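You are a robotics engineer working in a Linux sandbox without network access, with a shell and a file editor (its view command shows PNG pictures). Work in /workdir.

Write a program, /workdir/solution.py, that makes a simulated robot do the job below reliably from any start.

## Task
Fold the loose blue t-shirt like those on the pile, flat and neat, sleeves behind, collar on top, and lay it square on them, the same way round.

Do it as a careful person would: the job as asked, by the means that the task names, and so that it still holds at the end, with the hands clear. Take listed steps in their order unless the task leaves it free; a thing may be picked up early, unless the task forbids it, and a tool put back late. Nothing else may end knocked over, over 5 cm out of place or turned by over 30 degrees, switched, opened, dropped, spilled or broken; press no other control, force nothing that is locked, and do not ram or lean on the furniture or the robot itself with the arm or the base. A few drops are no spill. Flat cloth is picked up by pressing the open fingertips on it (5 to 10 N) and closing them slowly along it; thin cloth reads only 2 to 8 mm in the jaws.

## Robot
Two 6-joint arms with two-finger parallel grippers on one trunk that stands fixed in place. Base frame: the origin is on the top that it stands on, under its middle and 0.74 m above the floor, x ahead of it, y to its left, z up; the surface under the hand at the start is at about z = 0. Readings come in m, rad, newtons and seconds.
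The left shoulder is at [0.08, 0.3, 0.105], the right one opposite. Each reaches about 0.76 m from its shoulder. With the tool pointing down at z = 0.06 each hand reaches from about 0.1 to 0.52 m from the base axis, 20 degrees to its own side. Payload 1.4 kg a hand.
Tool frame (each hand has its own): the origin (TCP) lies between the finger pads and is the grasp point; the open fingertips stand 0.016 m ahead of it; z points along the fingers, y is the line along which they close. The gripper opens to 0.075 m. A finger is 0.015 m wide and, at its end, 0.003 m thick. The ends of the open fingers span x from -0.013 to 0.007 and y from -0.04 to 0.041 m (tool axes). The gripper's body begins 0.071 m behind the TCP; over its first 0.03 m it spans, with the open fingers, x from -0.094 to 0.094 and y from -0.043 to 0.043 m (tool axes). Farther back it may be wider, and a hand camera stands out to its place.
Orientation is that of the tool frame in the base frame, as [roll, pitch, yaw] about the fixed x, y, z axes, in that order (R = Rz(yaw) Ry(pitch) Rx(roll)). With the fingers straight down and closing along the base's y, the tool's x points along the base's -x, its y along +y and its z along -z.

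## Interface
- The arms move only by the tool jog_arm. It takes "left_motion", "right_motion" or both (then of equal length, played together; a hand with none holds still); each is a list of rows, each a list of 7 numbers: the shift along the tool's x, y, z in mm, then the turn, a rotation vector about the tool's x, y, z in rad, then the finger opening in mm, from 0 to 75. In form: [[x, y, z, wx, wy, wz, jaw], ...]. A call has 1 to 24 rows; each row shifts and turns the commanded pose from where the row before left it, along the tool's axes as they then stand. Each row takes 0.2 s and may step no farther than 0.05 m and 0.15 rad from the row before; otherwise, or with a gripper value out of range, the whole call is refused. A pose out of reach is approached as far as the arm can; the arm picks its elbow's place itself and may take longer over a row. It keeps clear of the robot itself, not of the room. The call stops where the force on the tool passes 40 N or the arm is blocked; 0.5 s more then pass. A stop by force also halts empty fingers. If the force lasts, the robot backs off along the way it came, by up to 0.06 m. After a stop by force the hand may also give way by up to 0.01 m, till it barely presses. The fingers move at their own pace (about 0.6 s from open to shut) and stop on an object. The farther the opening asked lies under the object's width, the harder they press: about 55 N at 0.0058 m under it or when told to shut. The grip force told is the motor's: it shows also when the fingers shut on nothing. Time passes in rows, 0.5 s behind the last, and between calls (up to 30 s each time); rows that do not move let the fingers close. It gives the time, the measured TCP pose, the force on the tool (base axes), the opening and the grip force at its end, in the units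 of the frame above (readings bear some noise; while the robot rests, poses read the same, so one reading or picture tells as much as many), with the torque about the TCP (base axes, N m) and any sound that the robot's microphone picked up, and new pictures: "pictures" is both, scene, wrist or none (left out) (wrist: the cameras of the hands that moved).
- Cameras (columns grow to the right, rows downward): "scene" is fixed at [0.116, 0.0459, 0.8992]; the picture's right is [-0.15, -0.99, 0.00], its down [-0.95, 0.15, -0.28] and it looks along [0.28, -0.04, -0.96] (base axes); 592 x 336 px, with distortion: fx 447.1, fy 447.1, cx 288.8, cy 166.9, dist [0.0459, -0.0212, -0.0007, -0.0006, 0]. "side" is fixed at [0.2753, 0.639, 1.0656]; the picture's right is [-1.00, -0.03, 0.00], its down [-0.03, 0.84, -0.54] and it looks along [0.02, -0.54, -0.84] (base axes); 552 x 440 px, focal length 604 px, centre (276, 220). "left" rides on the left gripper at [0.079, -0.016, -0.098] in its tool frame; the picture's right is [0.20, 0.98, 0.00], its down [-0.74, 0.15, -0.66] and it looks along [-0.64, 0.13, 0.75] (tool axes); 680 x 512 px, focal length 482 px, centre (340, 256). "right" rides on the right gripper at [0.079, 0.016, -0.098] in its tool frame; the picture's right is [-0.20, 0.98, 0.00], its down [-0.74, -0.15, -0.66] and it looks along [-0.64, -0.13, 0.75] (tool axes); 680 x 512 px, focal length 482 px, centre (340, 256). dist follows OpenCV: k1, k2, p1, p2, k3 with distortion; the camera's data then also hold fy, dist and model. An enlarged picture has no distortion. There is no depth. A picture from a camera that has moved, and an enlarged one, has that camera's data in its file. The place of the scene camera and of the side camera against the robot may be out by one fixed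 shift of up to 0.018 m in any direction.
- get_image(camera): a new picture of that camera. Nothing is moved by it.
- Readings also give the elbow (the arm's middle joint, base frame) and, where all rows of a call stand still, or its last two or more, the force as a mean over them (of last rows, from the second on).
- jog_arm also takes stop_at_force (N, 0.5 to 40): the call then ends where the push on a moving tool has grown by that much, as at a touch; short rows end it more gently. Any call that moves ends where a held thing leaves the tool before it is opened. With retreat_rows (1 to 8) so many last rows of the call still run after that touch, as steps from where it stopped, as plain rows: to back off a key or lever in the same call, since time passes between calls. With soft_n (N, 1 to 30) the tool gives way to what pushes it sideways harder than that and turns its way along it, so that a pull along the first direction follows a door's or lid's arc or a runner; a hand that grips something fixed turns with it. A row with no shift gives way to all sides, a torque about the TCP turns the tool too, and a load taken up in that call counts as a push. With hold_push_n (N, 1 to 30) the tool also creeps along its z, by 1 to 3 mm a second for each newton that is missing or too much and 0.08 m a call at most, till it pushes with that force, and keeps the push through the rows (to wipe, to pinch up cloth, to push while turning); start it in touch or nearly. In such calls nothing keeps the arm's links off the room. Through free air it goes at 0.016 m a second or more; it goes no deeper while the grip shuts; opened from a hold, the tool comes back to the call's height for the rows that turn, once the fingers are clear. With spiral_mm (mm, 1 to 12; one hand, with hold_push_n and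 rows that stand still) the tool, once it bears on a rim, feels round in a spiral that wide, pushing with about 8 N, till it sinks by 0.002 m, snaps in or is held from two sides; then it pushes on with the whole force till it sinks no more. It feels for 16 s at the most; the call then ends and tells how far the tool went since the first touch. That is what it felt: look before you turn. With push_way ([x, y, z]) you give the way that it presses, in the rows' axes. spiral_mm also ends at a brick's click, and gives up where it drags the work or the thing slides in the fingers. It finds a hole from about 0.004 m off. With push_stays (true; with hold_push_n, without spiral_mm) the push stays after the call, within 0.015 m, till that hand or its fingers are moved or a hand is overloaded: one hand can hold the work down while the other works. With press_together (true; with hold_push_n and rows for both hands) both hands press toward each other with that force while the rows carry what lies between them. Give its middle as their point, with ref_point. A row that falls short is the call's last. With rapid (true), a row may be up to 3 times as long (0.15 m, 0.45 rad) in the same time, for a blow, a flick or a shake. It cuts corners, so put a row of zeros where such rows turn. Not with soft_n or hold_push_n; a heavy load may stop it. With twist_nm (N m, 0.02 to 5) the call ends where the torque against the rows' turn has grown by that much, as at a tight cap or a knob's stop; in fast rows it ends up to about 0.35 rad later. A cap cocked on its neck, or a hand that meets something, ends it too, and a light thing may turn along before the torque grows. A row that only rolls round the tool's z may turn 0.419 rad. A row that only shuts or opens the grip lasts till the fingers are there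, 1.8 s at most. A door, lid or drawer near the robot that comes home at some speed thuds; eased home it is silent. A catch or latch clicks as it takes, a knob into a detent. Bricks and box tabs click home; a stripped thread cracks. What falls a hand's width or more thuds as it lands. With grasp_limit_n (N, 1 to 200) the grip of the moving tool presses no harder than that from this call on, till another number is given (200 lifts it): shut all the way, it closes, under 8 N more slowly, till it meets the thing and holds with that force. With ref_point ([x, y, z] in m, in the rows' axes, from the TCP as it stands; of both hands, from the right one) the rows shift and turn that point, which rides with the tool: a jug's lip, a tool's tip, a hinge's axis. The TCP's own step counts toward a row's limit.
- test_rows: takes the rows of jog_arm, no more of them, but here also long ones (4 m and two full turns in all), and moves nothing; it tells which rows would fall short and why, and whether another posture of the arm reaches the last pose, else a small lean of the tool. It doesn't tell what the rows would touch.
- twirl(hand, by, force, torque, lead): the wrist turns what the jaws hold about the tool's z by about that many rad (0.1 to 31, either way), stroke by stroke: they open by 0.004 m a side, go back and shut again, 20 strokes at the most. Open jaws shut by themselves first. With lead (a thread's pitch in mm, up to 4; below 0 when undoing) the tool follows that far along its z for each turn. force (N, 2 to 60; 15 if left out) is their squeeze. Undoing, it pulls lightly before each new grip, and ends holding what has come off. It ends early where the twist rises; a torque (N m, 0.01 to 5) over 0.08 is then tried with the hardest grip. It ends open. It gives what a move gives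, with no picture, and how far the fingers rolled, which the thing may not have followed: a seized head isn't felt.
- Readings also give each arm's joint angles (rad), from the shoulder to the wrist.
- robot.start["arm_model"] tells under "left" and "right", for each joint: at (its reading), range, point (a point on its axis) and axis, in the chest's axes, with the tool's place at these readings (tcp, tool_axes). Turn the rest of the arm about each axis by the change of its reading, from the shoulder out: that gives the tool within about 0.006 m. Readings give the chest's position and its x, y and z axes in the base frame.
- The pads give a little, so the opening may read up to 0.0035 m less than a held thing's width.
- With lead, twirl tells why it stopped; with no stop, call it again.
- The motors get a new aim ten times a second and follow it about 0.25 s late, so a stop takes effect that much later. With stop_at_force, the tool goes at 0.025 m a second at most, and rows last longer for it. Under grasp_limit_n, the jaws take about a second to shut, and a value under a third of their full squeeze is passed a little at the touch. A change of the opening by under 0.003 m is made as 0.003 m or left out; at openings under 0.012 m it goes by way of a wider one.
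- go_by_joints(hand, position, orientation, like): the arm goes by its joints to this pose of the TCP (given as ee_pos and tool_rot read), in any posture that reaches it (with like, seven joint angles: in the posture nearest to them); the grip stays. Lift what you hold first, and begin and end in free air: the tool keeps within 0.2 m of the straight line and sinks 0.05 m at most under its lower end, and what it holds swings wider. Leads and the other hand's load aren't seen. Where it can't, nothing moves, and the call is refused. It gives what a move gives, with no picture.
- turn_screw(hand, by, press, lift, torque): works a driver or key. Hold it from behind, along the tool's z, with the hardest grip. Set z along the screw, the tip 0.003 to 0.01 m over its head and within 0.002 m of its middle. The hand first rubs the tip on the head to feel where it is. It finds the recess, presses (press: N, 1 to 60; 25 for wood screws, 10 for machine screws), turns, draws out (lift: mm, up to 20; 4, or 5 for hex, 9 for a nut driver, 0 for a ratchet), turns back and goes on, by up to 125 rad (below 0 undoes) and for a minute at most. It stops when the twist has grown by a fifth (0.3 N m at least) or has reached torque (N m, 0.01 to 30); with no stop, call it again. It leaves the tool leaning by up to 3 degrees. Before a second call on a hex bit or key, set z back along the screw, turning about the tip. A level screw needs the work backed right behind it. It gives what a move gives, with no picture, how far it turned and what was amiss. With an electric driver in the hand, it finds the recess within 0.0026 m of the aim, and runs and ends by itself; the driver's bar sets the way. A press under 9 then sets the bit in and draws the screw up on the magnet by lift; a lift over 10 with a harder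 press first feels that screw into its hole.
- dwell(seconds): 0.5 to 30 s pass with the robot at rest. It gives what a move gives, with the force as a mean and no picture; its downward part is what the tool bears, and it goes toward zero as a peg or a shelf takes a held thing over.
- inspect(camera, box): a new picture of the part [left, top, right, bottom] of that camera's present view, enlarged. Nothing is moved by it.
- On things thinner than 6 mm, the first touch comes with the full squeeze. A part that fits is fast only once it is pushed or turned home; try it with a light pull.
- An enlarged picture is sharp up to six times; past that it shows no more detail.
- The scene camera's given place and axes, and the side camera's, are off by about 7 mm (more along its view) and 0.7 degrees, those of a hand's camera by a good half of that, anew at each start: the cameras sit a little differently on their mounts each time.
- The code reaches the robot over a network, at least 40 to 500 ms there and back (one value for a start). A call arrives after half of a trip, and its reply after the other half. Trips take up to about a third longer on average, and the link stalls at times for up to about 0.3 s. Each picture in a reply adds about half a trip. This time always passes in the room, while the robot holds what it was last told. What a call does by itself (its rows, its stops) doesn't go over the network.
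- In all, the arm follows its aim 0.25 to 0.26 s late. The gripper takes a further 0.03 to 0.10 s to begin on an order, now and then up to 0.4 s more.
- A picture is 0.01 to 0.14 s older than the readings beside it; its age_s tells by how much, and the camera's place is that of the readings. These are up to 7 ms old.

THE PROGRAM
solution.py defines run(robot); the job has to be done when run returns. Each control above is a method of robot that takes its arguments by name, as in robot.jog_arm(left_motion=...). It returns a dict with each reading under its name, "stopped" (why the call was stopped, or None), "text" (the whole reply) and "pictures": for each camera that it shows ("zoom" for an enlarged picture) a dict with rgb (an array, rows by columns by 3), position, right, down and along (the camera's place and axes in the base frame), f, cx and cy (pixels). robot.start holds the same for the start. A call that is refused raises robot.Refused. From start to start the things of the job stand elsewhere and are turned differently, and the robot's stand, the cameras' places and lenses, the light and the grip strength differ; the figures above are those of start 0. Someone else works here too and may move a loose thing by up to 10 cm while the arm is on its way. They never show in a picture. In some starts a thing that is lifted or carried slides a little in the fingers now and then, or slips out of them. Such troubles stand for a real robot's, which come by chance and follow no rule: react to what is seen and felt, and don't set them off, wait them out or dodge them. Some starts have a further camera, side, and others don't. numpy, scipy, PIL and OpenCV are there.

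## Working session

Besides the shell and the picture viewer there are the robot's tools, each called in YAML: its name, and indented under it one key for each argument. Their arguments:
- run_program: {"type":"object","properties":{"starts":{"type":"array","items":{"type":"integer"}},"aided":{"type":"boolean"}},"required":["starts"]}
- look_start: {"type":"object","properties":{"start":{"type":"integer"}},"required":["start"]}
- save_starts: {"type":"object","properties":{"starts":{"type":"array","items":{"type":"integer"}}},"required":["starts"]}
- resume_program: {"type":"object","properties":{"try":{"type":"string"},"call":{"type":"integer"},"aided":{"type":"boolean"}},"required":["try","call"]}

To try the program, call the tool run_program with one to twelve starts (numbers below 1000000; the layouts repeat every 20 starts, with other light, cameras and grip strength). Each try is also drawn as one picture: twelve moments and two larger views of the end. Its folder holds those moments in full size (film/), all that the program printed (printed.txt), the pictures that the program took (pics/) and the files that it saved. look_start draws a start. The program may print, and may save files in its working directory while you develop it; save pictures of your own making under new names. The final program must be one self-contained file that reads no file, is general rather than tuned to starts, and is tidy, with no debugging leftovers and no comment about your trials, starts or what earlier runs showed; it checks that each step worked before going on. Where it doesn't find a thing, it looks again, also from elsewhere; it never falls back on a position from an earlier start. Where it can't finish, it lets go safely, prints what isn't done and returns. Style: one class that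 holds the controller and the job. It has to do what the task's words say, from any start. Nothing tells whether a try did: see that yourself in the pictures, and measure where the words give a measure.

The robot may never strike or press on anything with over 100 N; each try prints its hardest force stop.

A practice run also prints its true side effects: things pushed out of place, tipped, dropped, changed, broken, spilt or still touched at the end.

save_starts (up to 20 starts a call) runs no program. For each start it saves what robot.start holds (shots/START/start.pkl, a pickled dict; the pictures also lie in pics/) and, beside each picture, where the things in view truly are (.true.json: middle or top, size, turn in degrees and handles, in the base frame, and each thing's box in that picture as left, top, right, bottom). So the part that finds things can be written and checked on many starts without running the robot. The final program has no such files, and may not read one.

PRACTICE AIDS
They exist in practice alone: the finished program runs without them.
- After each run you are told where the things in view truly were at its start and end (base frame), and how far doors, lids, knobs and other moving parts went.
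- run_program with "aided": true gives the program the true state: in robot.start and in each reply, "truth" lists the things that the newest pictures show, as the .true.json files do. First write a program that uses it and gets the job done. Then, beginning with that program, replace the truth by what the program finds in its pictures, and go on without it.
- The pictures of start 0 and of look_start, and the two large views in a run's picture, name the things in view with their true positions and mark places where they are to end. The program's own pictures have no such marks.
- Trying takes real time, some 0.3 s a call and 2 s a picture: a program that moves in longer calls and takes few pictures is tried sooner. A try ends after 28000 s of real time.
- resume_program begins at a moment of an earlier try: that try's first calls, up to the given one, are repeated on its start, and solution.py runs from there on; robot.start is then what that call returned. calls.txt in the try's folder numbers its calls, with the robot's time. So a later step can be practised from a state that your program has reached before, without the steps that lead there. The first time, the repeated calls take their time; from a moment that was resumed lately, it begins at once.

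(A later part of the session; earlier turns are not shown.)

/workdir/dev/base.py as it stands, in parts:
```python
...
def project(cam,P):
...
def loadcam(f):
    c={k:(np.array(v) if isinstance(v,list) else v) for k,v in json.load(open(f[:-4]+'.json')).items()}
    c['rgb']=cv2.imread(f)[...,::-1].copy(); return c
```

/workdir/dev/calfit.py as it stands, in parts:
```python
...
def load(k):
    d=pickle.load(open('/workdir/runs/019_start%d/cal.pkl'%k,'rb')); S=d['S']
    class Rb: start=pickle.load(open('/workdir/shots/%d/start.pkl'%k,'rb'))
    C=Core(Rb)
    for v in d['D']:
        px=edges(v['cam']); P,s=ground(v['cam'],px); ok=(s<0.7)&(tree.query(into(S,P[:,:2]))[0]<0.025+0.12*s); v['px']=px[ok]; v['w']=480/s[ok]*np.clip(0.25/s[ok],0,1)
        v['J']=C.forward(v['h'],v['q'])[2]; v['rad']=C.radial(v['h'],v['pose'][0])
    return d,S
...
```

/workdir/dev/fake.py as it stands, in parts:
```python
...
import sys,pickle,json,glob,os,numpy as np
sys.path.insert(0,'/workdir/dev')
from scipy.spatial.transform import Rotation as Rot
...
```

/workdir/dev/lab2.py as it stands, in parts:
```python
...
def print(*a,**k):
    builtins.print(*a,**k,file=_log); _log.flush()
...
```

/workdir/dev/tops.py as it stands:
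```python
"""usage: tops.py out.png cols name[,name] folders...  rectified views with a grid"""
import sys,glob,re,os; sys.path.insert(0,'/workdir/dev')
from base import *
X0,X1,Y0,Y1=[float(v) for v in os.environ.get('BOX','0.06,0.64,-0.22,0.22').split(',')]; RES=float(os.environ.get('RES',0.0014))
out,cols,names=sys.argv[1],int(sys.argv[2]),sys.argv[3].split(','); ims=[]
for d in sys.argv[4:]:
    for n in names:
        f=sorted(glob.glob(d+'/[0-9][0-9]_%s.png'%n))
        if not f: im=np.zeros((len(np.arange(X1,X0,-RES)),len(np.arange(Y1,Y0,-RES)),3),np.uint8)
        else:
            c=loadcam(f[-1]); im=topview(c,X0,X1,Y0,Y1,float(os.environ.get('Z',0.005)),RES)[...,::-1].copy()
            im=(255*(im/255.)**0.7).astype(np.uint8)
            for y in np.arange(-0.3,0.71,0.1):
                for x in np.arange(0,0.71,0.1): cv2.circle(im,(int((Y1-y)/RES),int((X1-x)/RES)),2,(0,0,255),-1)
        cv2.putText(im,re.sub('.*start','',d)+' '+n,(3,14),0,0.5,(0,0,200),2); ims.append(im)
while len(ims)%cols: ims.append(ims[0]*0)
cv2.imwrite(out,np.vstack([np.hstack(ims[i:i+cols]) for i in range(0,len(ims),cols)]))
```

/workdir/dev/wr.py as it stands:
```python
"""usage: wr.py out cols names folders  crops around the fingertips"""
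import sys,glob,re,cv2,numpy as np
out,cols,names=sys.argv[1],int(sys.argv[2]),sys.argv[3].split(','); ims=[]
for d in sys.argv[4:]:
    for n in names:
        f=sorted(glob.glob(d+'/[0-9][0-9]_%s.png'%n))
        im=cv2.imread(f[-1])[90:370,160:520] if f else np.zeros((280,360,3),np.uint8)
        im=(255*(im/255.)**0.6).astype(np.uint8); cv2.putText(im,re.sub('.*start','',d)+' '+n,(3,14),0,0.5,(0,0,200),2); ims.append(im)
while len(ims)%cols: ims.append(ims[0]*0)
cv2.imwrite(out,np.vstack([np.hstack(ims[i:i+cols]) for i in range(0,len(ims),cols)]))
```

View /workdir/runs/023_start0/film.png

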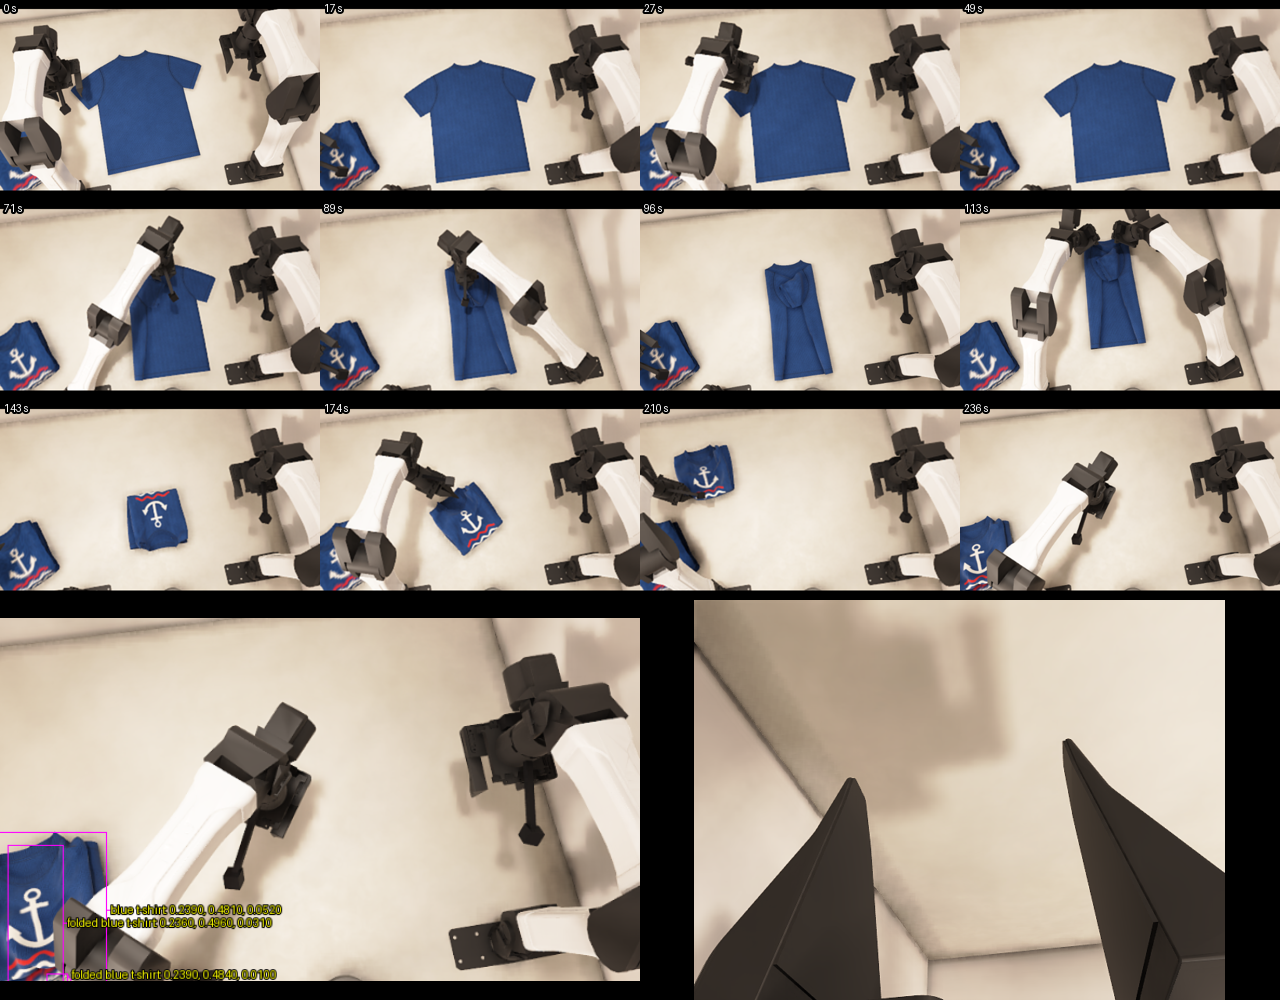

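```bash
cd /workdir && R=$(for k in 0 1 2 3 5 7 8 9 10 12 13 17; do echo runs/023_start$k; done) && BOX=0.06,0.56,-0.14,0.18 RES=0.0012 python3 dev/tops.py /tmp/a.png 6 sides $R && BOX=0.15,0.45,-0.14,0.16 RES=0.0009 Z=0.012 python3 dev/tops.py /tmp/b.png 4 half $R; for r in $R; do echo $r; grep -E "^(bundle|pile|stage |shoved|end|lower|STOP|Trace)" $r/log.txt | cut -c1-150; done
```

```text
runs/023_start0
lower [ 0.295  0.008 -0.007] [ 0.295  0.012 -0.009]
bundle (array([ 0.283,  0.016, -3.142]), array([0.226, 0.22 ]), np.float64(0.8951729684208383))
pile (array([0.227, 0.494, 0.495]), array([0.217, 0.186]), np.float64(0.7122898911662661))
stage [0.511 0.349 0.195] 0.3
shoved [ 0.32   0.05  -6.088] (array([0.302, 0.05 , 0.531]), array([0.225, 0.218]), np.float64(0.8344300272846463))
shoved [0.511 0.349 0.195] (array([0.516, 0.336, 0.211]), array([0.223, 0.215]), np.float64(0.8313524938037701))
end (array([0.238, 0.489, 0.272]), array([0.239, 0.218]), np.float64(0.7525036863648746))
runs/023_start1
lower [0.297 0.01  0.034] [0.296 0.014 0.027]
bundle (array([ 0.286,  0.016, -3.103]), array([0.22 , 0.218]), np.float64(0.8795836559736653))
pile (array([0.231, 0.495, 0.084]), array([0.215, 0.184]), np.float64(0.7313771123483219))
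stage [0.521 0.29  0.084] 0.0
shoved [ 0.32   0.05  -6.199] (array([0.322, 0.065, 0.744]), array([0.216, 0.201]), np.float64(0.8756507442654567))
shoved [0.32  0.05  0.084] (array([0.319, 0.053, 0.481]), array([0.214, 0.2  ]), np.float64(0.874415936425618))
shoved [0.521 0.29  0.084] (array([0.482, 0.259, 1.249]), array([0.218, 0.201]), np.float64(0.8899189257467904))
shoved [0.32  0.05  0.084] (array([0.322, 0.047, 0.158]), array([0.218, 0.202]), np.float64(0.8770980293832255))
shoved [0.521 0.29  0.084] (array([0.514, 0.281, 0.037]), array([0.216, 0.202]), np.float64(0.9087179305862211))
end (array([ 0.233,  0.486, -0.085]), array([0.215, 0.209]), np.float64(0.872976802931714))
runs/023_start2
STOP stopped in row 4 (right hand): the force on the tool passed its limit at 40 N (the readings are from after the stop); the commanded pose is now t
lower [ 0.319  0.003 -0.021] [ 0.297 -0.001 -0.017]
bundle (array([ 0.307, -0.004,  3.12 ]), array([0.428, 0.205]), np.float64(0.8439907734914932))
pile (array([0.254, 0.535, 0.431]), array([0.211, 0.185]), np.float64(0.709543524614231))
runs/023_start3
lower [ 0.312  0.012 -0.003] [0.311 0.01  0.002]
bundle (array([ 0.305,  0.021, -3.123]), array([0.22 , 0.213]), np.float64(0.8523599359499334))
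pile (array([0.266, 0.51 , 0.087]), array([0.213, 0.182]), np.float64(0.7304107728435557))
stage [ 0.522  0.286 -0.033] 0.12
shoved [ 0.32   0.05  -0.033] (array([ 0.317,  0.055, -0.349]), array([0.22 , 0.208]), np.float64(0.7634544873958305))
shoved [ 0.522  0.286 -0.033] (array([ 0.522,  0.277, -0.097]), array([0.219, 0.211]), np.float64(0.8377786041762906))
shoved [ 0.522  0.286 -0.033] (array([ 0.526,  0.281, -0.051]), array([0.218, 0.211]), np.float64(0.7682395402693881))
end (array([ 0.277,  0.496, -0.014]), array([0.232, 0.21 ]), np.float64(0.7777755334934486))
runs/023_start5
lower [0.296 0.014 0.036] [0.292 0.016 0.012]
bundle (array([ 0.283,  0.014, -3.142]), array([0.222, 0.216]), np.float64(0.8337922070222051))
pile (array([0.231, 0.477, 0.276]), array([0.217, 0.186]), np.float64(0.714651066546721))
runs/023_start7
lower [0.29  0.019 0.   ] [ 0.287  0.02  -0.005]
bundle (array([ 0.286,  0.009, -3.142]), array([0.216, 0.238]), np.float64(0.8539137854482244))
pile (array([0.229, 0.532, 0.521]), array([0.217, 0.185]), np.float64(0.7251233758593008))
stage [0.508 0.389 0.191] 0.32999999999999996
shoved [ 0.32   0.05  -6.092] (array([0.313, 0.052, 0.371]), array([0.216, 0.24 ]), np.float64(0.8444453557842746))
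shoved [0.508 0.389 0.191] (array([0.514, 0.383, 0.213]), array([0.216, 0.244]), np.float64(0.8363325156749764))
end (array([0.233, 0.519, 0.261]), array([0.226, 0.233]), np.float64(0.8027844855861828))
runs/023_start8
lower [ 0.289  0.014 -0.001] [0.293 0.014 0.012]
bundle (array([ 0.28 ,  0.019, -3.142]), array([0.224, 0.21 ]), np.float64(0.8576530466892635))
pile (array([ 0.239,  0.474, -0.134]), array([0.217, 0.184]), np.float64(0.7216405635688309))
stage [ 0.478  0.212 -0.134] 0.0
shoved [ 0.32   0.05  -0.134] (array([ 0.32 ,  0.065, -0.278]), array([0.22 , 0.206]), np.float64(0.858126762088554))
shoved [ 0.478  0.212 -0.134] (array([ 0.482,  0.203, -0.134]), array([0.216, 0.209]), np.float64(0.8492736146995961))
end (array([ 0.238,  0.461, -0.325]), array([0.225, 0.219]), np.float64(0.8643882550757249))
runs/023_start9
lower [ 0.3    0.035 -0.027] [ 0.31   0.032 -0.013]
bundle (array([0.297, 0.041, 3.116]), array([0.219, 0.218]), np.float64(0.8671021081885221))
pile (array([0.3  , 0.452, 0.023]), array([0.211, 0.181]), np.float64(0.7514591771229111))
stage [ 0.511  0.205 -0.187] 0.21
shoved [0.32  0.05  6.096] (array([ 0.313,  0.065, -0.421]), array([0.216, 0.213]), np.float64(0.8741039345080815))
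shoved [ 0.511  0.205 -0.187] (array([ 0.518,  0.192, -0.213]), array([0.215, 0.216]), np.float64(0.8583257110342141))
shoved [ 0.511  0.205 -0.187] (array([ 0.52 ,  0.197, -0.235]), array([0.216, 0.217]), np.float64(0.8532602637982417))
end (array([ 0.307,  0.446, -0.133]), array([0.226, 0.209]), np.float64(0.8354184002827614))
runs/023_start10
lower [0.299 0.006 0.008] [ 0.296  0.011 -0.01 ]
bundle (array([ 0.295,  0.014, -3.123]), array([0.22 , 0.223]), np.float64(0.8587292207219167))
pile (array([ 0.261,  0.469, -0.572]), array([0.22 , 0.186]), np.float64(0.7326237943380016))
stage [ 0.366  0.13  -0.572] 0.0
shoved [ 0.32   0.05  -0.572] (array([ 0.324,  0.063, -0.785]), array([0.219, 0.216]), np.float64(0.7957832783171306))
shoved [ 0.366  0.13  -0.572] (array([ 0.371,  0.125, -0.599]), array([0.217, 0.215]), np.float64(0.7887100968805756))
end (array([ 0.265,  0.46 , -0.623]), array([0.227, 0.222]), np.float64(0.8104985717047736))
runs/023_start12
lower [ 0.296  0.011 -0.012] [ 0.307 -0.001  0.02 ]
bundle (array([0.296, 0.013, 3.096]), array([0.217, 0.224]), np.float64(0.8902971323155376))
pile (array([0.324, 0.521, 0.53 ]), array([0.214, 0.183]), np.float64(0.7356835019325112))
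stage [0.514 0.327 0.17 ] 0.36
shoved [0.32 0.05 0.17] (array([0.308, 0.073, 0.532]), array([0.219, 0.221]), np.float64(0.8731397530870703))
shoved [0.514 0.327 0.17 ] (array([0.497, 0.321, 0.332]), array([0.218, 0.219]), np.float64(0.8598393414761529))
shoved [0.514 0.327 0.17 ] (array([0.528, 0.328, 0.239]), array([0.215, 0.218]), np.float64(0.8675174301247218))
shoved [0.514 0.327 0.17 ] (array([0.513, 0.329, 0.202]), array([0.215, 0.218]), np.float64(0.8717375446664067))
end (array([0.326, 0.515, 0.411]), array([0.218, 0.213]), np.float64(0.8448110026352835))
runs/023_start13
lower [ 0.294  0.046 -0.035] [ 0.303  0.042 -0.007]
bundle (array([0.289, 0.052, 3.106]), array([0.221, 0.223]), np.float64(0.8723894798135308))
pile (array([0.222, 0.484, 0.014]), array([0.215, 0.182]), np.float64(0.7498125089905369))
stage [0.498 0.26  0.014] 0.0
shoved [0.32  0.05  0.014] (array([0.302, 0.053, 0.303]), array([0.219, 0.219]), np.float64(0.8664098087912696))
shoved [0.498 0.26  0.014] (array([0.502, 0.243, 0.041]), array([0.217, 0.218]), np.float64(0.8631910664082035))
shoved [0.498 0.26  0.014] (array([0.501, 0.255, 0.02 ]), array([0.22 , 0.218]), np.float64(0.8613445732879201))
end (array([0.239, 0.468, 0.   ]), array([0.234, 0.212]), np.float64(0.7723350905280231))
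runs/023_start17
lower [ 0.298  0.028 -0.001] [ 0.297  0.033 -0.015]
bundle (array([ 0.286,  0.038, -3.142]), array([0.224, 0.208]), np.float64(0.884272174574842))
pile (array([ 0.271,  0.471, -0.042]), array([0.213, 0.185]), np.float64(0.7352930245724657))
stage [ 0.517  0.222 -0.102] 0.06
shoved [ 0.32   0.05  -0.102] (array([ 0.321,  0.063, -0.432]), array([0.223, 0.195]), np.float64(0.8953651466070452))
shoved [ 0.517  0.222 -0.102] (array([ 0.525,  0.207, -0.156]), array([0.223, 0.199]), np.float64(0.8911494484939712))
shoved [ 0.517  0.222 -0.102] (array([ 0.528,  0.214, -0.123]), array([0.222, 0.2  ]), np.float64(0.8898657045345822))
end (array([ 0.277,  0.462, -0.168]), array([0.227, 0.205]), np.float64(0.8619489234113562))
```

View /tmp/a.png

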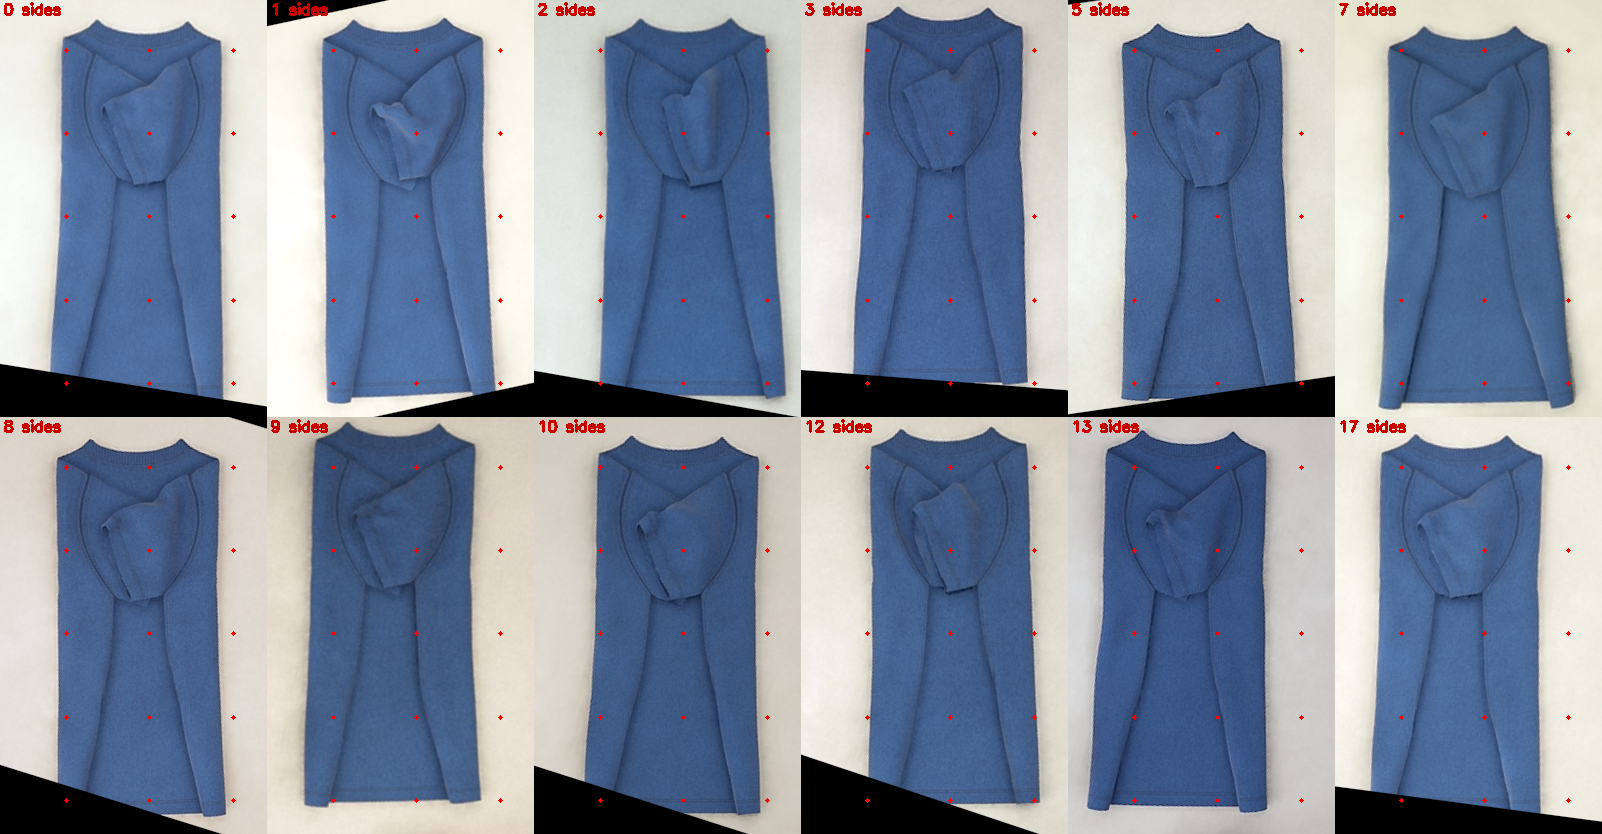

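View /tmp/b.png

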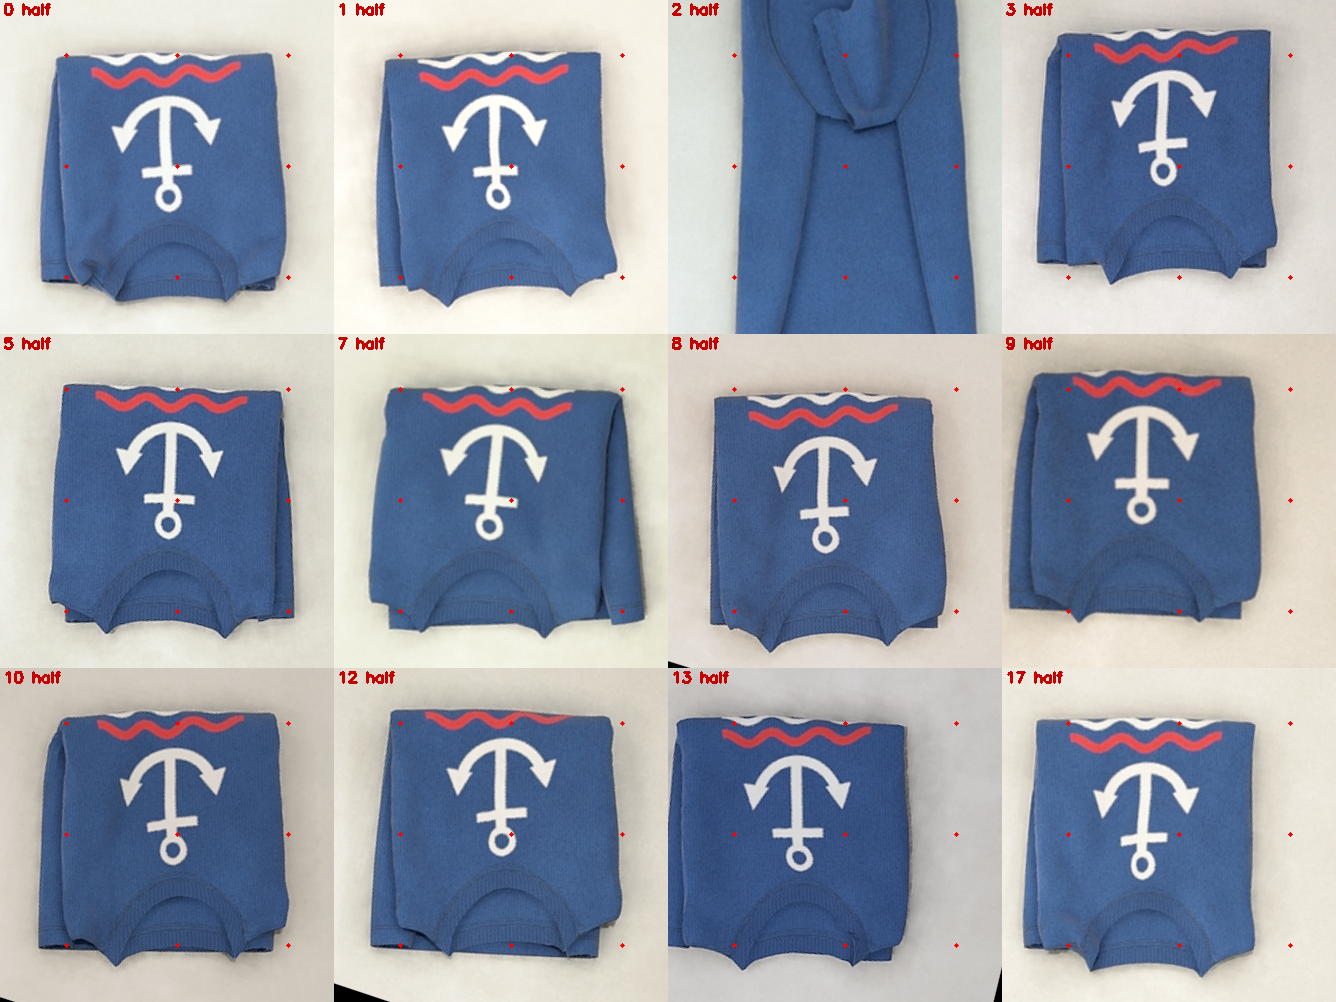

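```bash
cd /workdir && cat dev/base.py | head -60; diff <(sed -n '/def fold_side/,/def fold_half/p' runs/021_start10/solution.py) <(sed -n '/def fold_side/,/def fold_half/p' solution.py); grep -A3 -B12 STOP runs/023_start2/log.txt | cut -c1-330; cat > dev/last.py <<'E'
"""usage: last.py out cols name runs... : the last wrist pictures of that name, laid flat round the true pile (collar up), pile outline drawn"""
import sys,glob,re,os; sys.path.insert(0,'/workdir/dev')
from base import *
P=np.load('/workdir/dev/piles.npy'); out,cols,name=sys.argv[1],int(sys.argv[2]),sys.argv[3]; ims=[]
RES=0.0009; Z=float(os.environ.get('Z',0.052))
for d in sys.argv[4:]:
    k=int(re.sub('.*start','',d))%20; fs=sorted(glob.glob(d+'/[0-9][0-9]_%s.png'%name))
    for j in [int(x) for x in os.environ.get('I','-1').split(',')]:
        c=loadcam(fs[j]); u,v=np.meshgrid(np.arange(0.16,-0.16,-RES),np.arange(0.145,-0.145,-RES),indexing='ij')
        x,y,a=P[k]; pts=np.stack([x+u*np.cos(a)-v*np.sin(a),y+u*np.sin(a)+v*np.cos(a),0*u+Z],-1)
        px=(project(c,pts.reshape(-1,3)).reshape(*u.shape,2)-0.5).astype(np.float32)
        im=cv2.remap(c['rgb'],px[...,0],px[...,1],cv2.INTER_LINEAR)[...,::-1].copy(); im=(255*(im/255.)**0.7).astype(np.uint8)
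        cv2.rectangle(im,(int((0.145-0.0945)/RES),int((0.16-0.1145)/RES)),(int((0.145+0.0945)/RES),int((0.16+0.1145)/RES)),(0,255,0),1)
        cv2.putText(im,re.sub('.*start','',d),(3,14),0,0.5,(0,0,200),2); ims.append(im)
while len(ims)%cols: ims.append(ims[0]*0)
cv2.imwrite(out,np.vstack([np.hstack(ims[i:i+cols]) for i in range(0,len(ims),cols)]))
E
R=$(for k in 0 1 3 7 8 9 10 12 13 17 2 5; do echo runs/023_start$k; done); python3 dev/last.py /tmp/a.png 4 look_down_left $R
```

```text
import time, json
import numpy as np, cv2
from scipy.spatial.transform import Rotation as Rot

def rpy(r): return Rot.from_euler('xyz', r).as_matrix()
def Rz(a): return Rot.from_euler('z', a).as_matrix()
DOWN = np.diag([-1.0, 1.0, -1.0])
def tool(yaw, lean=0.0, lean_dir=0.0):
    """tool pointing down, yawed; leaned so the fingers point toward lean_dir"""
    ax = np.array([np.sin(lean_dir), -np.cos(lean_dir), 0.0])
    return Rot.from_rotvec(ax*lean).as_matrix() @ Rz(yaw) @ DOWN

class Kin:
    def __init__(s, m, chest):
        keep=[0,1,3,4,5,6]
        s.at=np.array(m['at'])[keep]; s.rng=np.array(m['range'])[keep]
        s.pt=np.array(m['point'])[keep]+chest; s.ax=np.array(m['axis'])[keep]
        s.ax/=np.linalg.norm(s.ax,axis=1)[:,None]
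        s.tcp=np.array(m['tcp'])+chest; s.R=np.array(m['tool_axes']).T
    def fk(s,q,full=False):
        R=np.eye(3); t=np.zeros(3); P=[];A=[]
        for i in range(6):
            p=R@s.pt[i]+t; a=R@s.ax[i]; P.append(p);A.append(a)
            Q=cv2.Rodrigues(a*(q[i]-s.at[i]))[0]
            R=Q@R; t=Q@(t-p)+p
        p=R@s.tcp+t; T=R@s.R
        return (p,T,np.array(P),np.array(A)) if full else (p,T)
    def ik(s,p,T,q0=None,margin=0.03,it=60):
        q=np.array(s.at if q0 is None else q0,float)
        for k in range(it):
            c,C,P,A=s.fk(q,True)
            e=np.r_[p-c,0.2*cv2.Rodrigues(T@C.T)[0].ravel()]
            if np.linalg.norm(e)<2e-4: break
            J=np.r_[np.cross(A,c-P).T,0.2*A.T]
            d=J.T@np.linalg.solve(J@J.T+1e-4*np.eye(6),e)
            d*=min(1,0.4/max(1e-9,np.abs(d).max()))
            q=np.clip(q+d,s.rng[:,0]+margin,s.rng[:,1]-margin)
        return q,np.linalg.norm(e)

def project(cam,P):
    P=np.asarray(P,float); d=P-cam['position']
    z=d@cam['along']; x=d@cam['right']/z; y=d@cam['down']/z
    if 'dist' in cam:
        k1,k2,p1,p2,k3=cam['dist']; r2=np.minimum(x*x+y*y,1.5); g=1+k1*r2+k2*r2*r2+k3*r2**3
        x,y=x*g+2*p1*x*y+p2*(r2+2*x*x), y*g+p1*(r2+2*y*y)+2*p2*x*y
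    uv=np.stack([cam['cx']+cam['f']*x,cam['cy']+cam.get('fy',cam['f'])*y],-1)
    uv[z<0.01]=-1e4
    return uv
def topview(cam,x0,x1,y0,y1,z=0.0,res=0.001,img=None):
    xs=np.arange(x1,x0,-res); ys=np.arange(y1,y0,-res)
    X,Y=np.meshgrid(xs,ys,indexing='ij')
    uv=project(cam,np.stack([X,Y,np.full_like(X,z)],-1)).astype(np.float32)-0.5
    return cv2.remap(cam['rgb'] if img is None else img,uv[...,0],uv[...,1],cv2.INTER_LINEAR)
def loadcam(f):
    c={k:(np.array(v) if isinstance(v,list) else v) for k,v in json.load(open(f[:-4]+'.json')).items()}
    c['rgb']=cv2.imread(f)[...,::-1].copy(); return c
1c1
<     def fold_side(self, hand, shirt, push=4, depth=0.022, fold=0.10):
---
>     def fold_side(self, hand, shirt, depth=0.024, tilt=0.18, push=2.5, fold=0.104):
10c10
<             return tool(yaw, 0.12 * (1 - t), yaw - side * np.pi / 2)
---
>             return tool(yaw, tilt * (1 - t), yaw - side * np.pi / 2)
12c12
<         start = place(shirt, cuff[0], side * cuff[1]) - depth * outward
---
>         spot = place(shirt, cuff[0], side * cuff[1], -0.001) - depth * outward
14c14
<             if self.pinch({hand: (start, outward, rotation(0), 40)}, push + 2 * attempt):
---
>             if self.pinch({hand: (spot - 0.004 * attempt * outward, outward, rotation(0), 44 + 4 * attempt)}, push + attempt):
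17c17,19
<         end = place(shirt, cuff[0] + 0.022, side * (2 * fold - cuff[1] + 0.01), 0.016 if side > 0 else 0.022)
---
>         start = self.tip(hand)
>         bite = (spot - start) @ outward
>         end = place(shirt, cuff[0] + 0.022, side * (2 * fold - cuff[1] + 0.012 + bite), 0.018 if side > 0 else 0.024)
22c24
<             path.append((tip - TIP * rotation(t)[:, 2], rotation(t), 0, 0))
---
>             path.append((tip - TIP * rotation(t)[:, 2], rotation(t), 0, FREE))
27c29
<     def fold_half(self, strip, half_width, push=4, depth=0.022, tilt=0.08, jaw=40, inset=0.016, lean=0.48, yaw=0.0,
---
>     def fold_half(self, strip, edge, push=2.5, depth=0.026, tilt=0.0, jaw=44, inset=0.018, lean=0.48, yaw=0.4, end_yaw=0.0,
    r p[ 418 -229   20] err[9 1 5] rot[ 1 -2  0] F[-6 -2  3] w2.0
fold_side rt186 t70.6 
    r p[425  16  44] err[ 1 -3  4] rot[ 3 -4 -1] F[-11  -8  -3] w2.0
fold_side.let_go rt200 t73.2 
    r p[421  40  94] err[ -3  -4 -15] rot[ 5 -5 -1] F[ 4  2 -1] w30.0
fold_side.park.go rt203 t76.0 
    r p[ 297 -302  129] err[-3 -2 -1] rot[ 0  1 -1] F[3 0 2] w75.0
after right [ 0.087  0.002 -0.017] 0.8762987
sides {'name': 'blue t-shirt', 'centre': [0.311, 0.0, 0.007], 'corners': [[0.506, -0.089, 0.004], [0.504, 0.094, 0.005], [0.086, 0.104, 0.014], [0.083, -0.114, 0.003]], 'top_z': 0.04, 'own_corners': [[0.079, -0.094, 0.006], [0.088, 0.09, 0.007], [0.434, -0.015, 0.025], [0.429, 0.022, 0.018]], 'lies_open': 0.58, 'neck': [0.512, 0
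pinch.hover.go rt207 t80.0 
    l p[508  91  68] err[-7 -1  7] rot[0 1 0] F[-10   2  -2] w43.7
    r p[514 -95  66] err[-1  1  5] rot[ 0 -1  1] F[-10  -4  -3] w44.0
STOP stopped in row 4 (right hand): the force on the tool passed its limit at 40 N (the readings are from after the stop); the commanded pose is now the measured one [(array([ 0.34,  1.09,  0.  ,  0.6 ,  1.33,  1.09, -0.68]), [-0.4, 0.5, -1.5]), (array([ 0.32,  0.96,  0.  ,  0.83,  1.22,  1.12, -0.65]), [-0.6, -0.6, 0.7])] 
fold_half.pinch.press rt222 t82.8 
    l p[517  86  30] err[ 1 -6  9] rot[-1 -1 -1] F[-6  2 -2] w43.7
    r p[506 -98  26] err[-8 -2  5] rot[-1  2  1] F[2 0 0] w44.0
```

View /tmp/a.png

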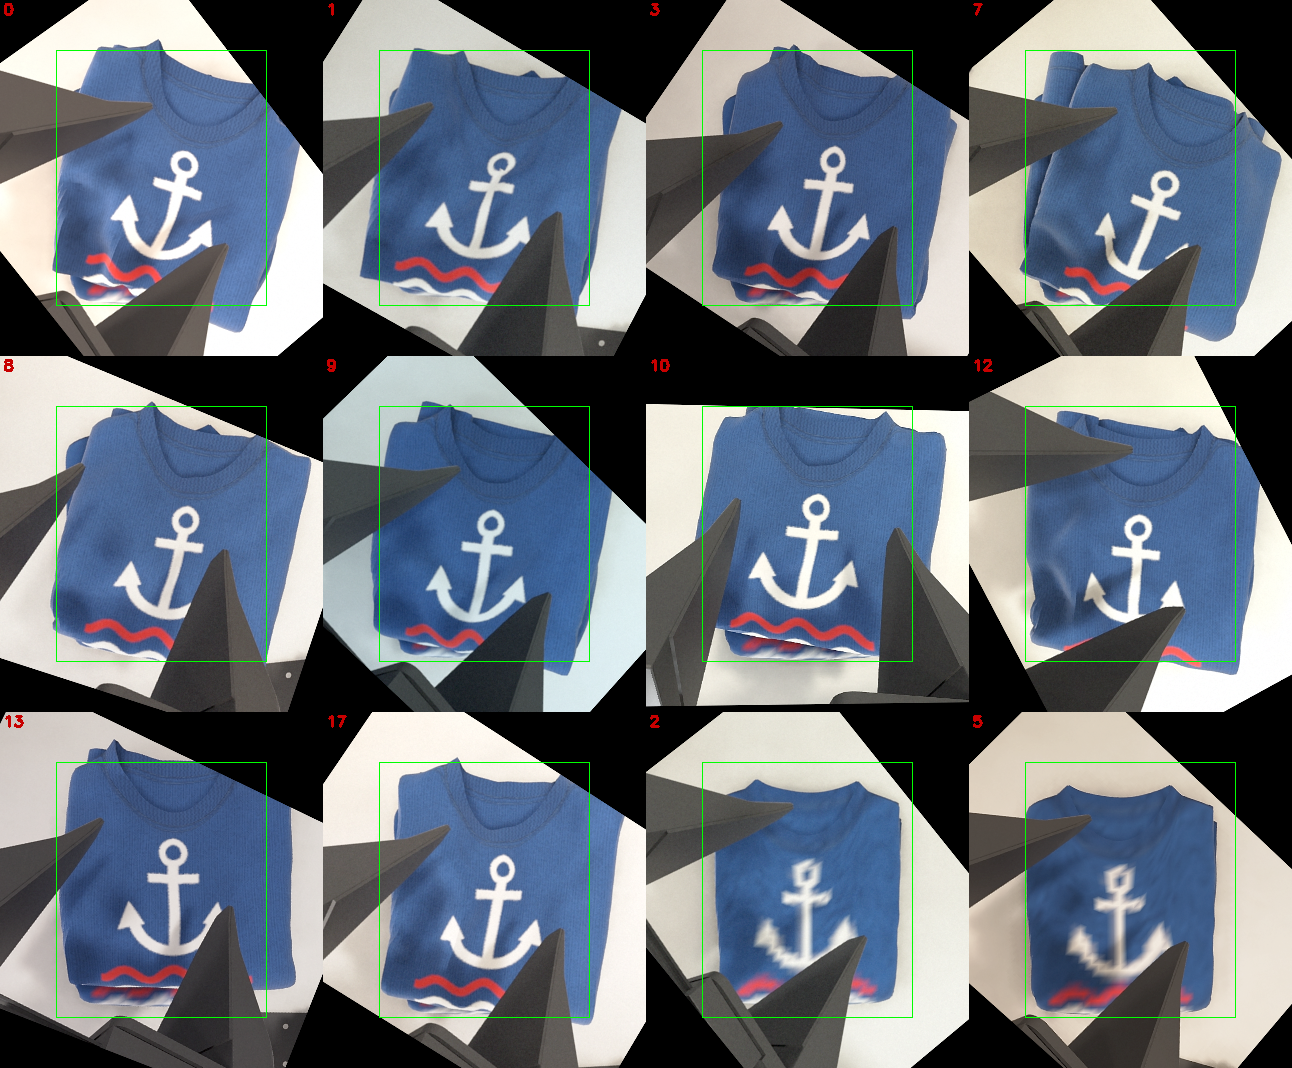

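```bash
cd /workdir && grep -h "^laid" runs/023_start0/log.txt; cat > dev/ev.py <<'E'
"""usage: ev.py tag runs...: the true corners in the pile's frame"""
import sys,re,ast,numpy as np
np.set_printoptions(precision=0,suppress=True,linewidth=200)
P=np.load('/workdir/dev/piles.npy')
for d in sys.argv[2:]:
    k=int(re.sub('.*start','',d))%20; x,y,a=P[k]; R=np.array([[np.cos(a),-np.sin(a)],[np.sin(a),np.cos(a)]])
    for l in open(d+'/log.txt'):
        if l.startswith(sys.argv[1]+' {'):
            t=ast.literal_eval(l[len(sys.argv[1])+1:]); f=lambda p:np.c_[(np.array(p)[:,:2]-[x,y])@R,np.array(p)[:,2]]*1000
            c=f(t['corners']); o=f(t['own_corners'])
            print(re.sub('.*start','',d),'mid',f([t['centre']])[0],'top',t['top_z'],'corners',*c,'hem',*o[:2],'neck',f([t['neck']])[0])
E
python3 dev/ev.py laid runs/023_start*; python3 dev/wr.py /tmp/a.png 5 drag_left $(for k in 0 1 3 7 8 9 10 12 13 17; do echo runs/023_start$k; done); BOX=0.33,0.68,0.0,0.5 RES=0.0012 Z=0.012 python3 dev/tops.py /tmp/b.png 4 staged $(for k in 0 1 3 7 8 9 10 12 13 17; do echo runs/023_start$k; done)
```

```text
laid {'name': 'blue t-shirt', 'centre': [0.239, 0.481, 0.052], 'corners': [[0.349, 0.402, 0.015], [0.327, 0.591, 0.042], [0.133, 0.54, 0.067], [0.16, 0.379, 0.068]], 'top_z': 0.077, 'own_corners': [[0.33, 0.561, 0.047], [0.338, 0.422, 0.013], [0.258, 0.528, 0.052], [0.238, 0.469, 0.046]], 'lies_open': 0.28, 'neck': [0.346, 0.503, 0.049]}
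0 mid [ -4. -15.  52.] top 0.077 corners [  56. -136.   15.] [125.  41.  42.] [-70.  87.  67.] [-122.  -68.   68.] hem [114.  13.  47.] [  55. -113.   13.] neck [100. -45.  49.]
1 mid [-6. -3. 54.] top 0.085 corners [112.  65.  54.] [-80. 100.  71.] [-118.  -78.   53.] [  75. -125.   28.] hem [103.  46.  48.] [  74. -106.   35.] neck [ 97. -28.  49.]
10 mid [ 9. -9. 51.] top 0.081 corners [137.  58.  37.] [-63.  94.  69.] [-95. -83.  58.] [  92. -134.   22.] hem [128.  24.  39.] [  93. -112.   19.] neck [110. -16.  48.]
12 mid [-12.  -6.  52.] top 0.08 corners [  82. -125.   25.] [114.  70.  44.] [-89.  87.  61.] [-114.  -87.   46.] hem [108.  39.  48.] [  82. -103.   36.] neck [91. -9. 49.]
13 mid [ 10. -19.  50.] top 0.073 corners [129.  67.  44.] [-79.  77.  66.] [ -86. -118.   52.] [ 113. -133.   18.] hem [121.  28.  42.] [ 113. -109.   18.] neck [117. -12.  48.]
17 mid [ -1. -11.  53.] top 0.077 corners [106.  75.  63.] [-79.  91.  62.] [-113.  -86.   51.] [  81. -130.   26.] hem [103.  30.  47.] [  82. -110.   31.] neck [106. -17.  52.]
3 mid [ -0. -16.  51.] top 0.078 corners [128.  40.  53.] [-75.  89.  56.] [-97. -95.  49.] [  70. -145.   13.] hem [117.  16.  46.] [  76. -120.   10.] neck [105. -24.  49.]
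7 mid [-14. -22.  49.] top 0.075 corners [  62. -143.   13.] [121.  69.  42.] [-68.  92.  59.] [-128.  -83.   53.] hem [118.  40.  48.] [  69. -116.   13.] neck [ 80. -65.  48.]
8 mid [-12. -16.  51.] top 0.078 corners [116.  44.  43.] [-81.  89.  64.] [-132.  -85.   47.] [  66. -134.   52.] hem [105.  14.  48.] [  60. -115.   13.] neck [ 94. -40.  50.]
9 mid [-4. -7. 52.] top 0.078 corners [127.  54.  53.] [-76.  94.  61.] [-113.  -71.   61.] [  81. -130.   23.] hem [113.  12.  47.] [  81. -109.   22.] neck [ 97. -18.  48.]
```

View /tmp/a.png

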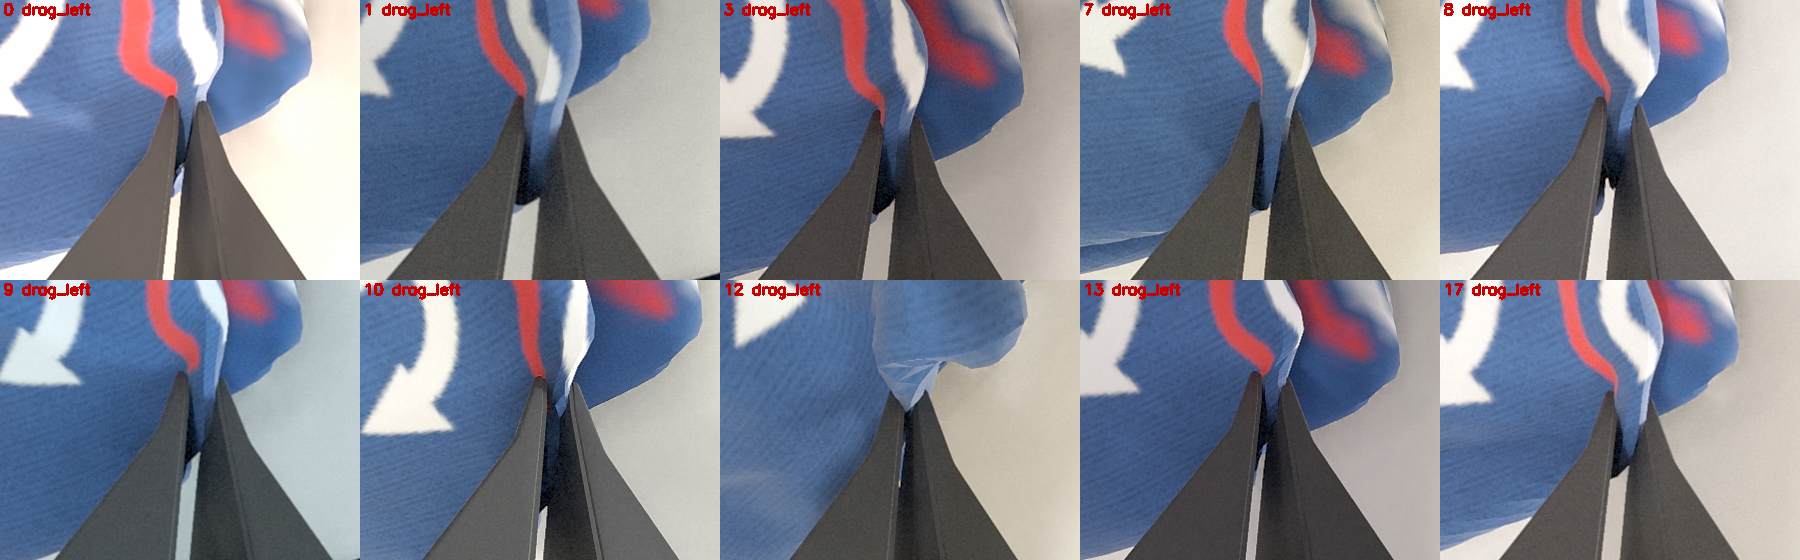

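```bash
cd /workdir && python3 - <<'E'
import ast,glob,re,numpy as np
for d in sorted(glob.glob('runs/023_start*')):
    o=re.sub('.*start','',d)
    for l in open(d+'/log.txt'):
        m=re.match(r'(sides|half|staged|laid) (\{.*)',l)
        if m:
            t=ast.literal_eval(m[2]); c=np.array(t['corners'])
            o+=' | %s top%d cz%d sides%s'%(m[1],t['top_z']*1000,t['centre'][2]*1000,np.round(np.linalg.norm((c-np.roll(c,1,0))[:,:2],axis=1)*1000).astype(int))
    print(o)
E
python3 - <<'E'
import json
t=json.load(open('/workdir/shots/0/pics/000_scene.true.json')); print(json.dumps(t)[:1800])
E
```

```text
0 | sides top28 cz7 sides[422 183 419 202] | half top39 cz13 sides[206 188 191 205] | staged top39 cz12 sides[191 207 206 182] | laid top77 cz52 sides[190 190 201 163]
1 | sides top40 cz7 sides[420 183 423 197] | half top41 cz14 sides[200 189 200 197] | staged top48 cz13 sides[199 202 192 189] | laid top85 cz54 sides[193 196 182 199]
10 | sides top28 cz7 sides[183 421 205 420] | half top42 cz14 sides[208 190 195 206] | staged top41 cz13 sides[199 209 188 191] | laid top81 cz51 sides[197 203 179 193]
12 | sides top34 cz8 sides[423 181 419 201] | half top45 cz14 sides[191 204 201 207] | staged top44 cz12 sides[203 203 207 189] | laid top80 cz52 sides[199 197 204 176]
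13 | sides top29 cz7 sides[421 183 421 209] | half top37 cz13 sides[198 197 206 207] | staged top37 cz12 sides[199 204 206 193] | laid top73 cz50 sides[200 208 195 199]
17 | sides top27 cz7 sides[420 184 419 200] | half top39 cz13 sides[191 199 201 196] | staged top37 cz12 sides[195 200 190 196] | laid top77 cz53 sides[207 186 180 199]
2 | sides top40 cz7 sides[424 183 418 218] | half top40 cz7 sides[417 169 406 217]
3 | sides top30 cz7 sides[419 181 421 202] | half top37 cz13 sides[206 186 194 201] | staged top37 cz12 sides[199 207 185 189] | laid top78 cz51 sides[194 208 185 174]
5 | sides top28 cz7 sides[420 182 417 203] | half top37 cz13 sides[189 208 200 198]
7 | sides top26 cz7 sides[418 183 419 225] | half top38 cz12 sides[200 209 222 197] | staged top37 cz11 sides[209 226 198 197] | laid top75 cz49 sides[200 220 190 185]
8 | sides top28 cz7 sides[414 188 422 195] | half top44 cz14 sides[202 191 200 198] | staged top41 cz13 sides[197 200 189 198] | laid top78 cz51 sides[185 202 182 204]
9 | sides top28 cz7 sides[415 183 423 204] | half top40 cz13 sides[212 190 201 200] | staged top38 cz12 sides[201 213 189 197] | laid top78 cz52 sides[190 207 169 203]
{"time_s": 0.0, "things": [{"name": "blue t-shirt", "centre": [0.364, 0.051, 0.002], "corners": [[0.491, -0.195, 0.003], [0.467, 0.309, 0.003], [0.125, 0.207, 0.002], [0.141, -0.126, 0.002]], "top_z": 0.008, "own_corners": [[0.141, -0.126, 0.002], [0.125, 0.207, 0.002], [0.467, 0.309, 0.003], [0.491, -0.195, 0.003]], "lies_open": 1.0, "neck": [0.567, 0.061, 0.002], "box": [130, 75, 373, 308]}, {"name": "folded blue t-shirt", "centre": [0.236, 0.496, 0.031], "size": [0.189, 0.229, 0.021], "yaw": -62.0, "tilt": 0, "foot_top_z": [0.021, 0.042], "box": [-17, 227, 75, 339]}, {"name": "folded blue t-shirt", "centre": [0.239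, 0.484, 0.01], "size": [0.189, 0.229, 0.021], "yaw": -64.0, "tilt": 0, "foot_top_z": [-0.002, 0.022], "box": [43, 317, 79, 339]}]}
```

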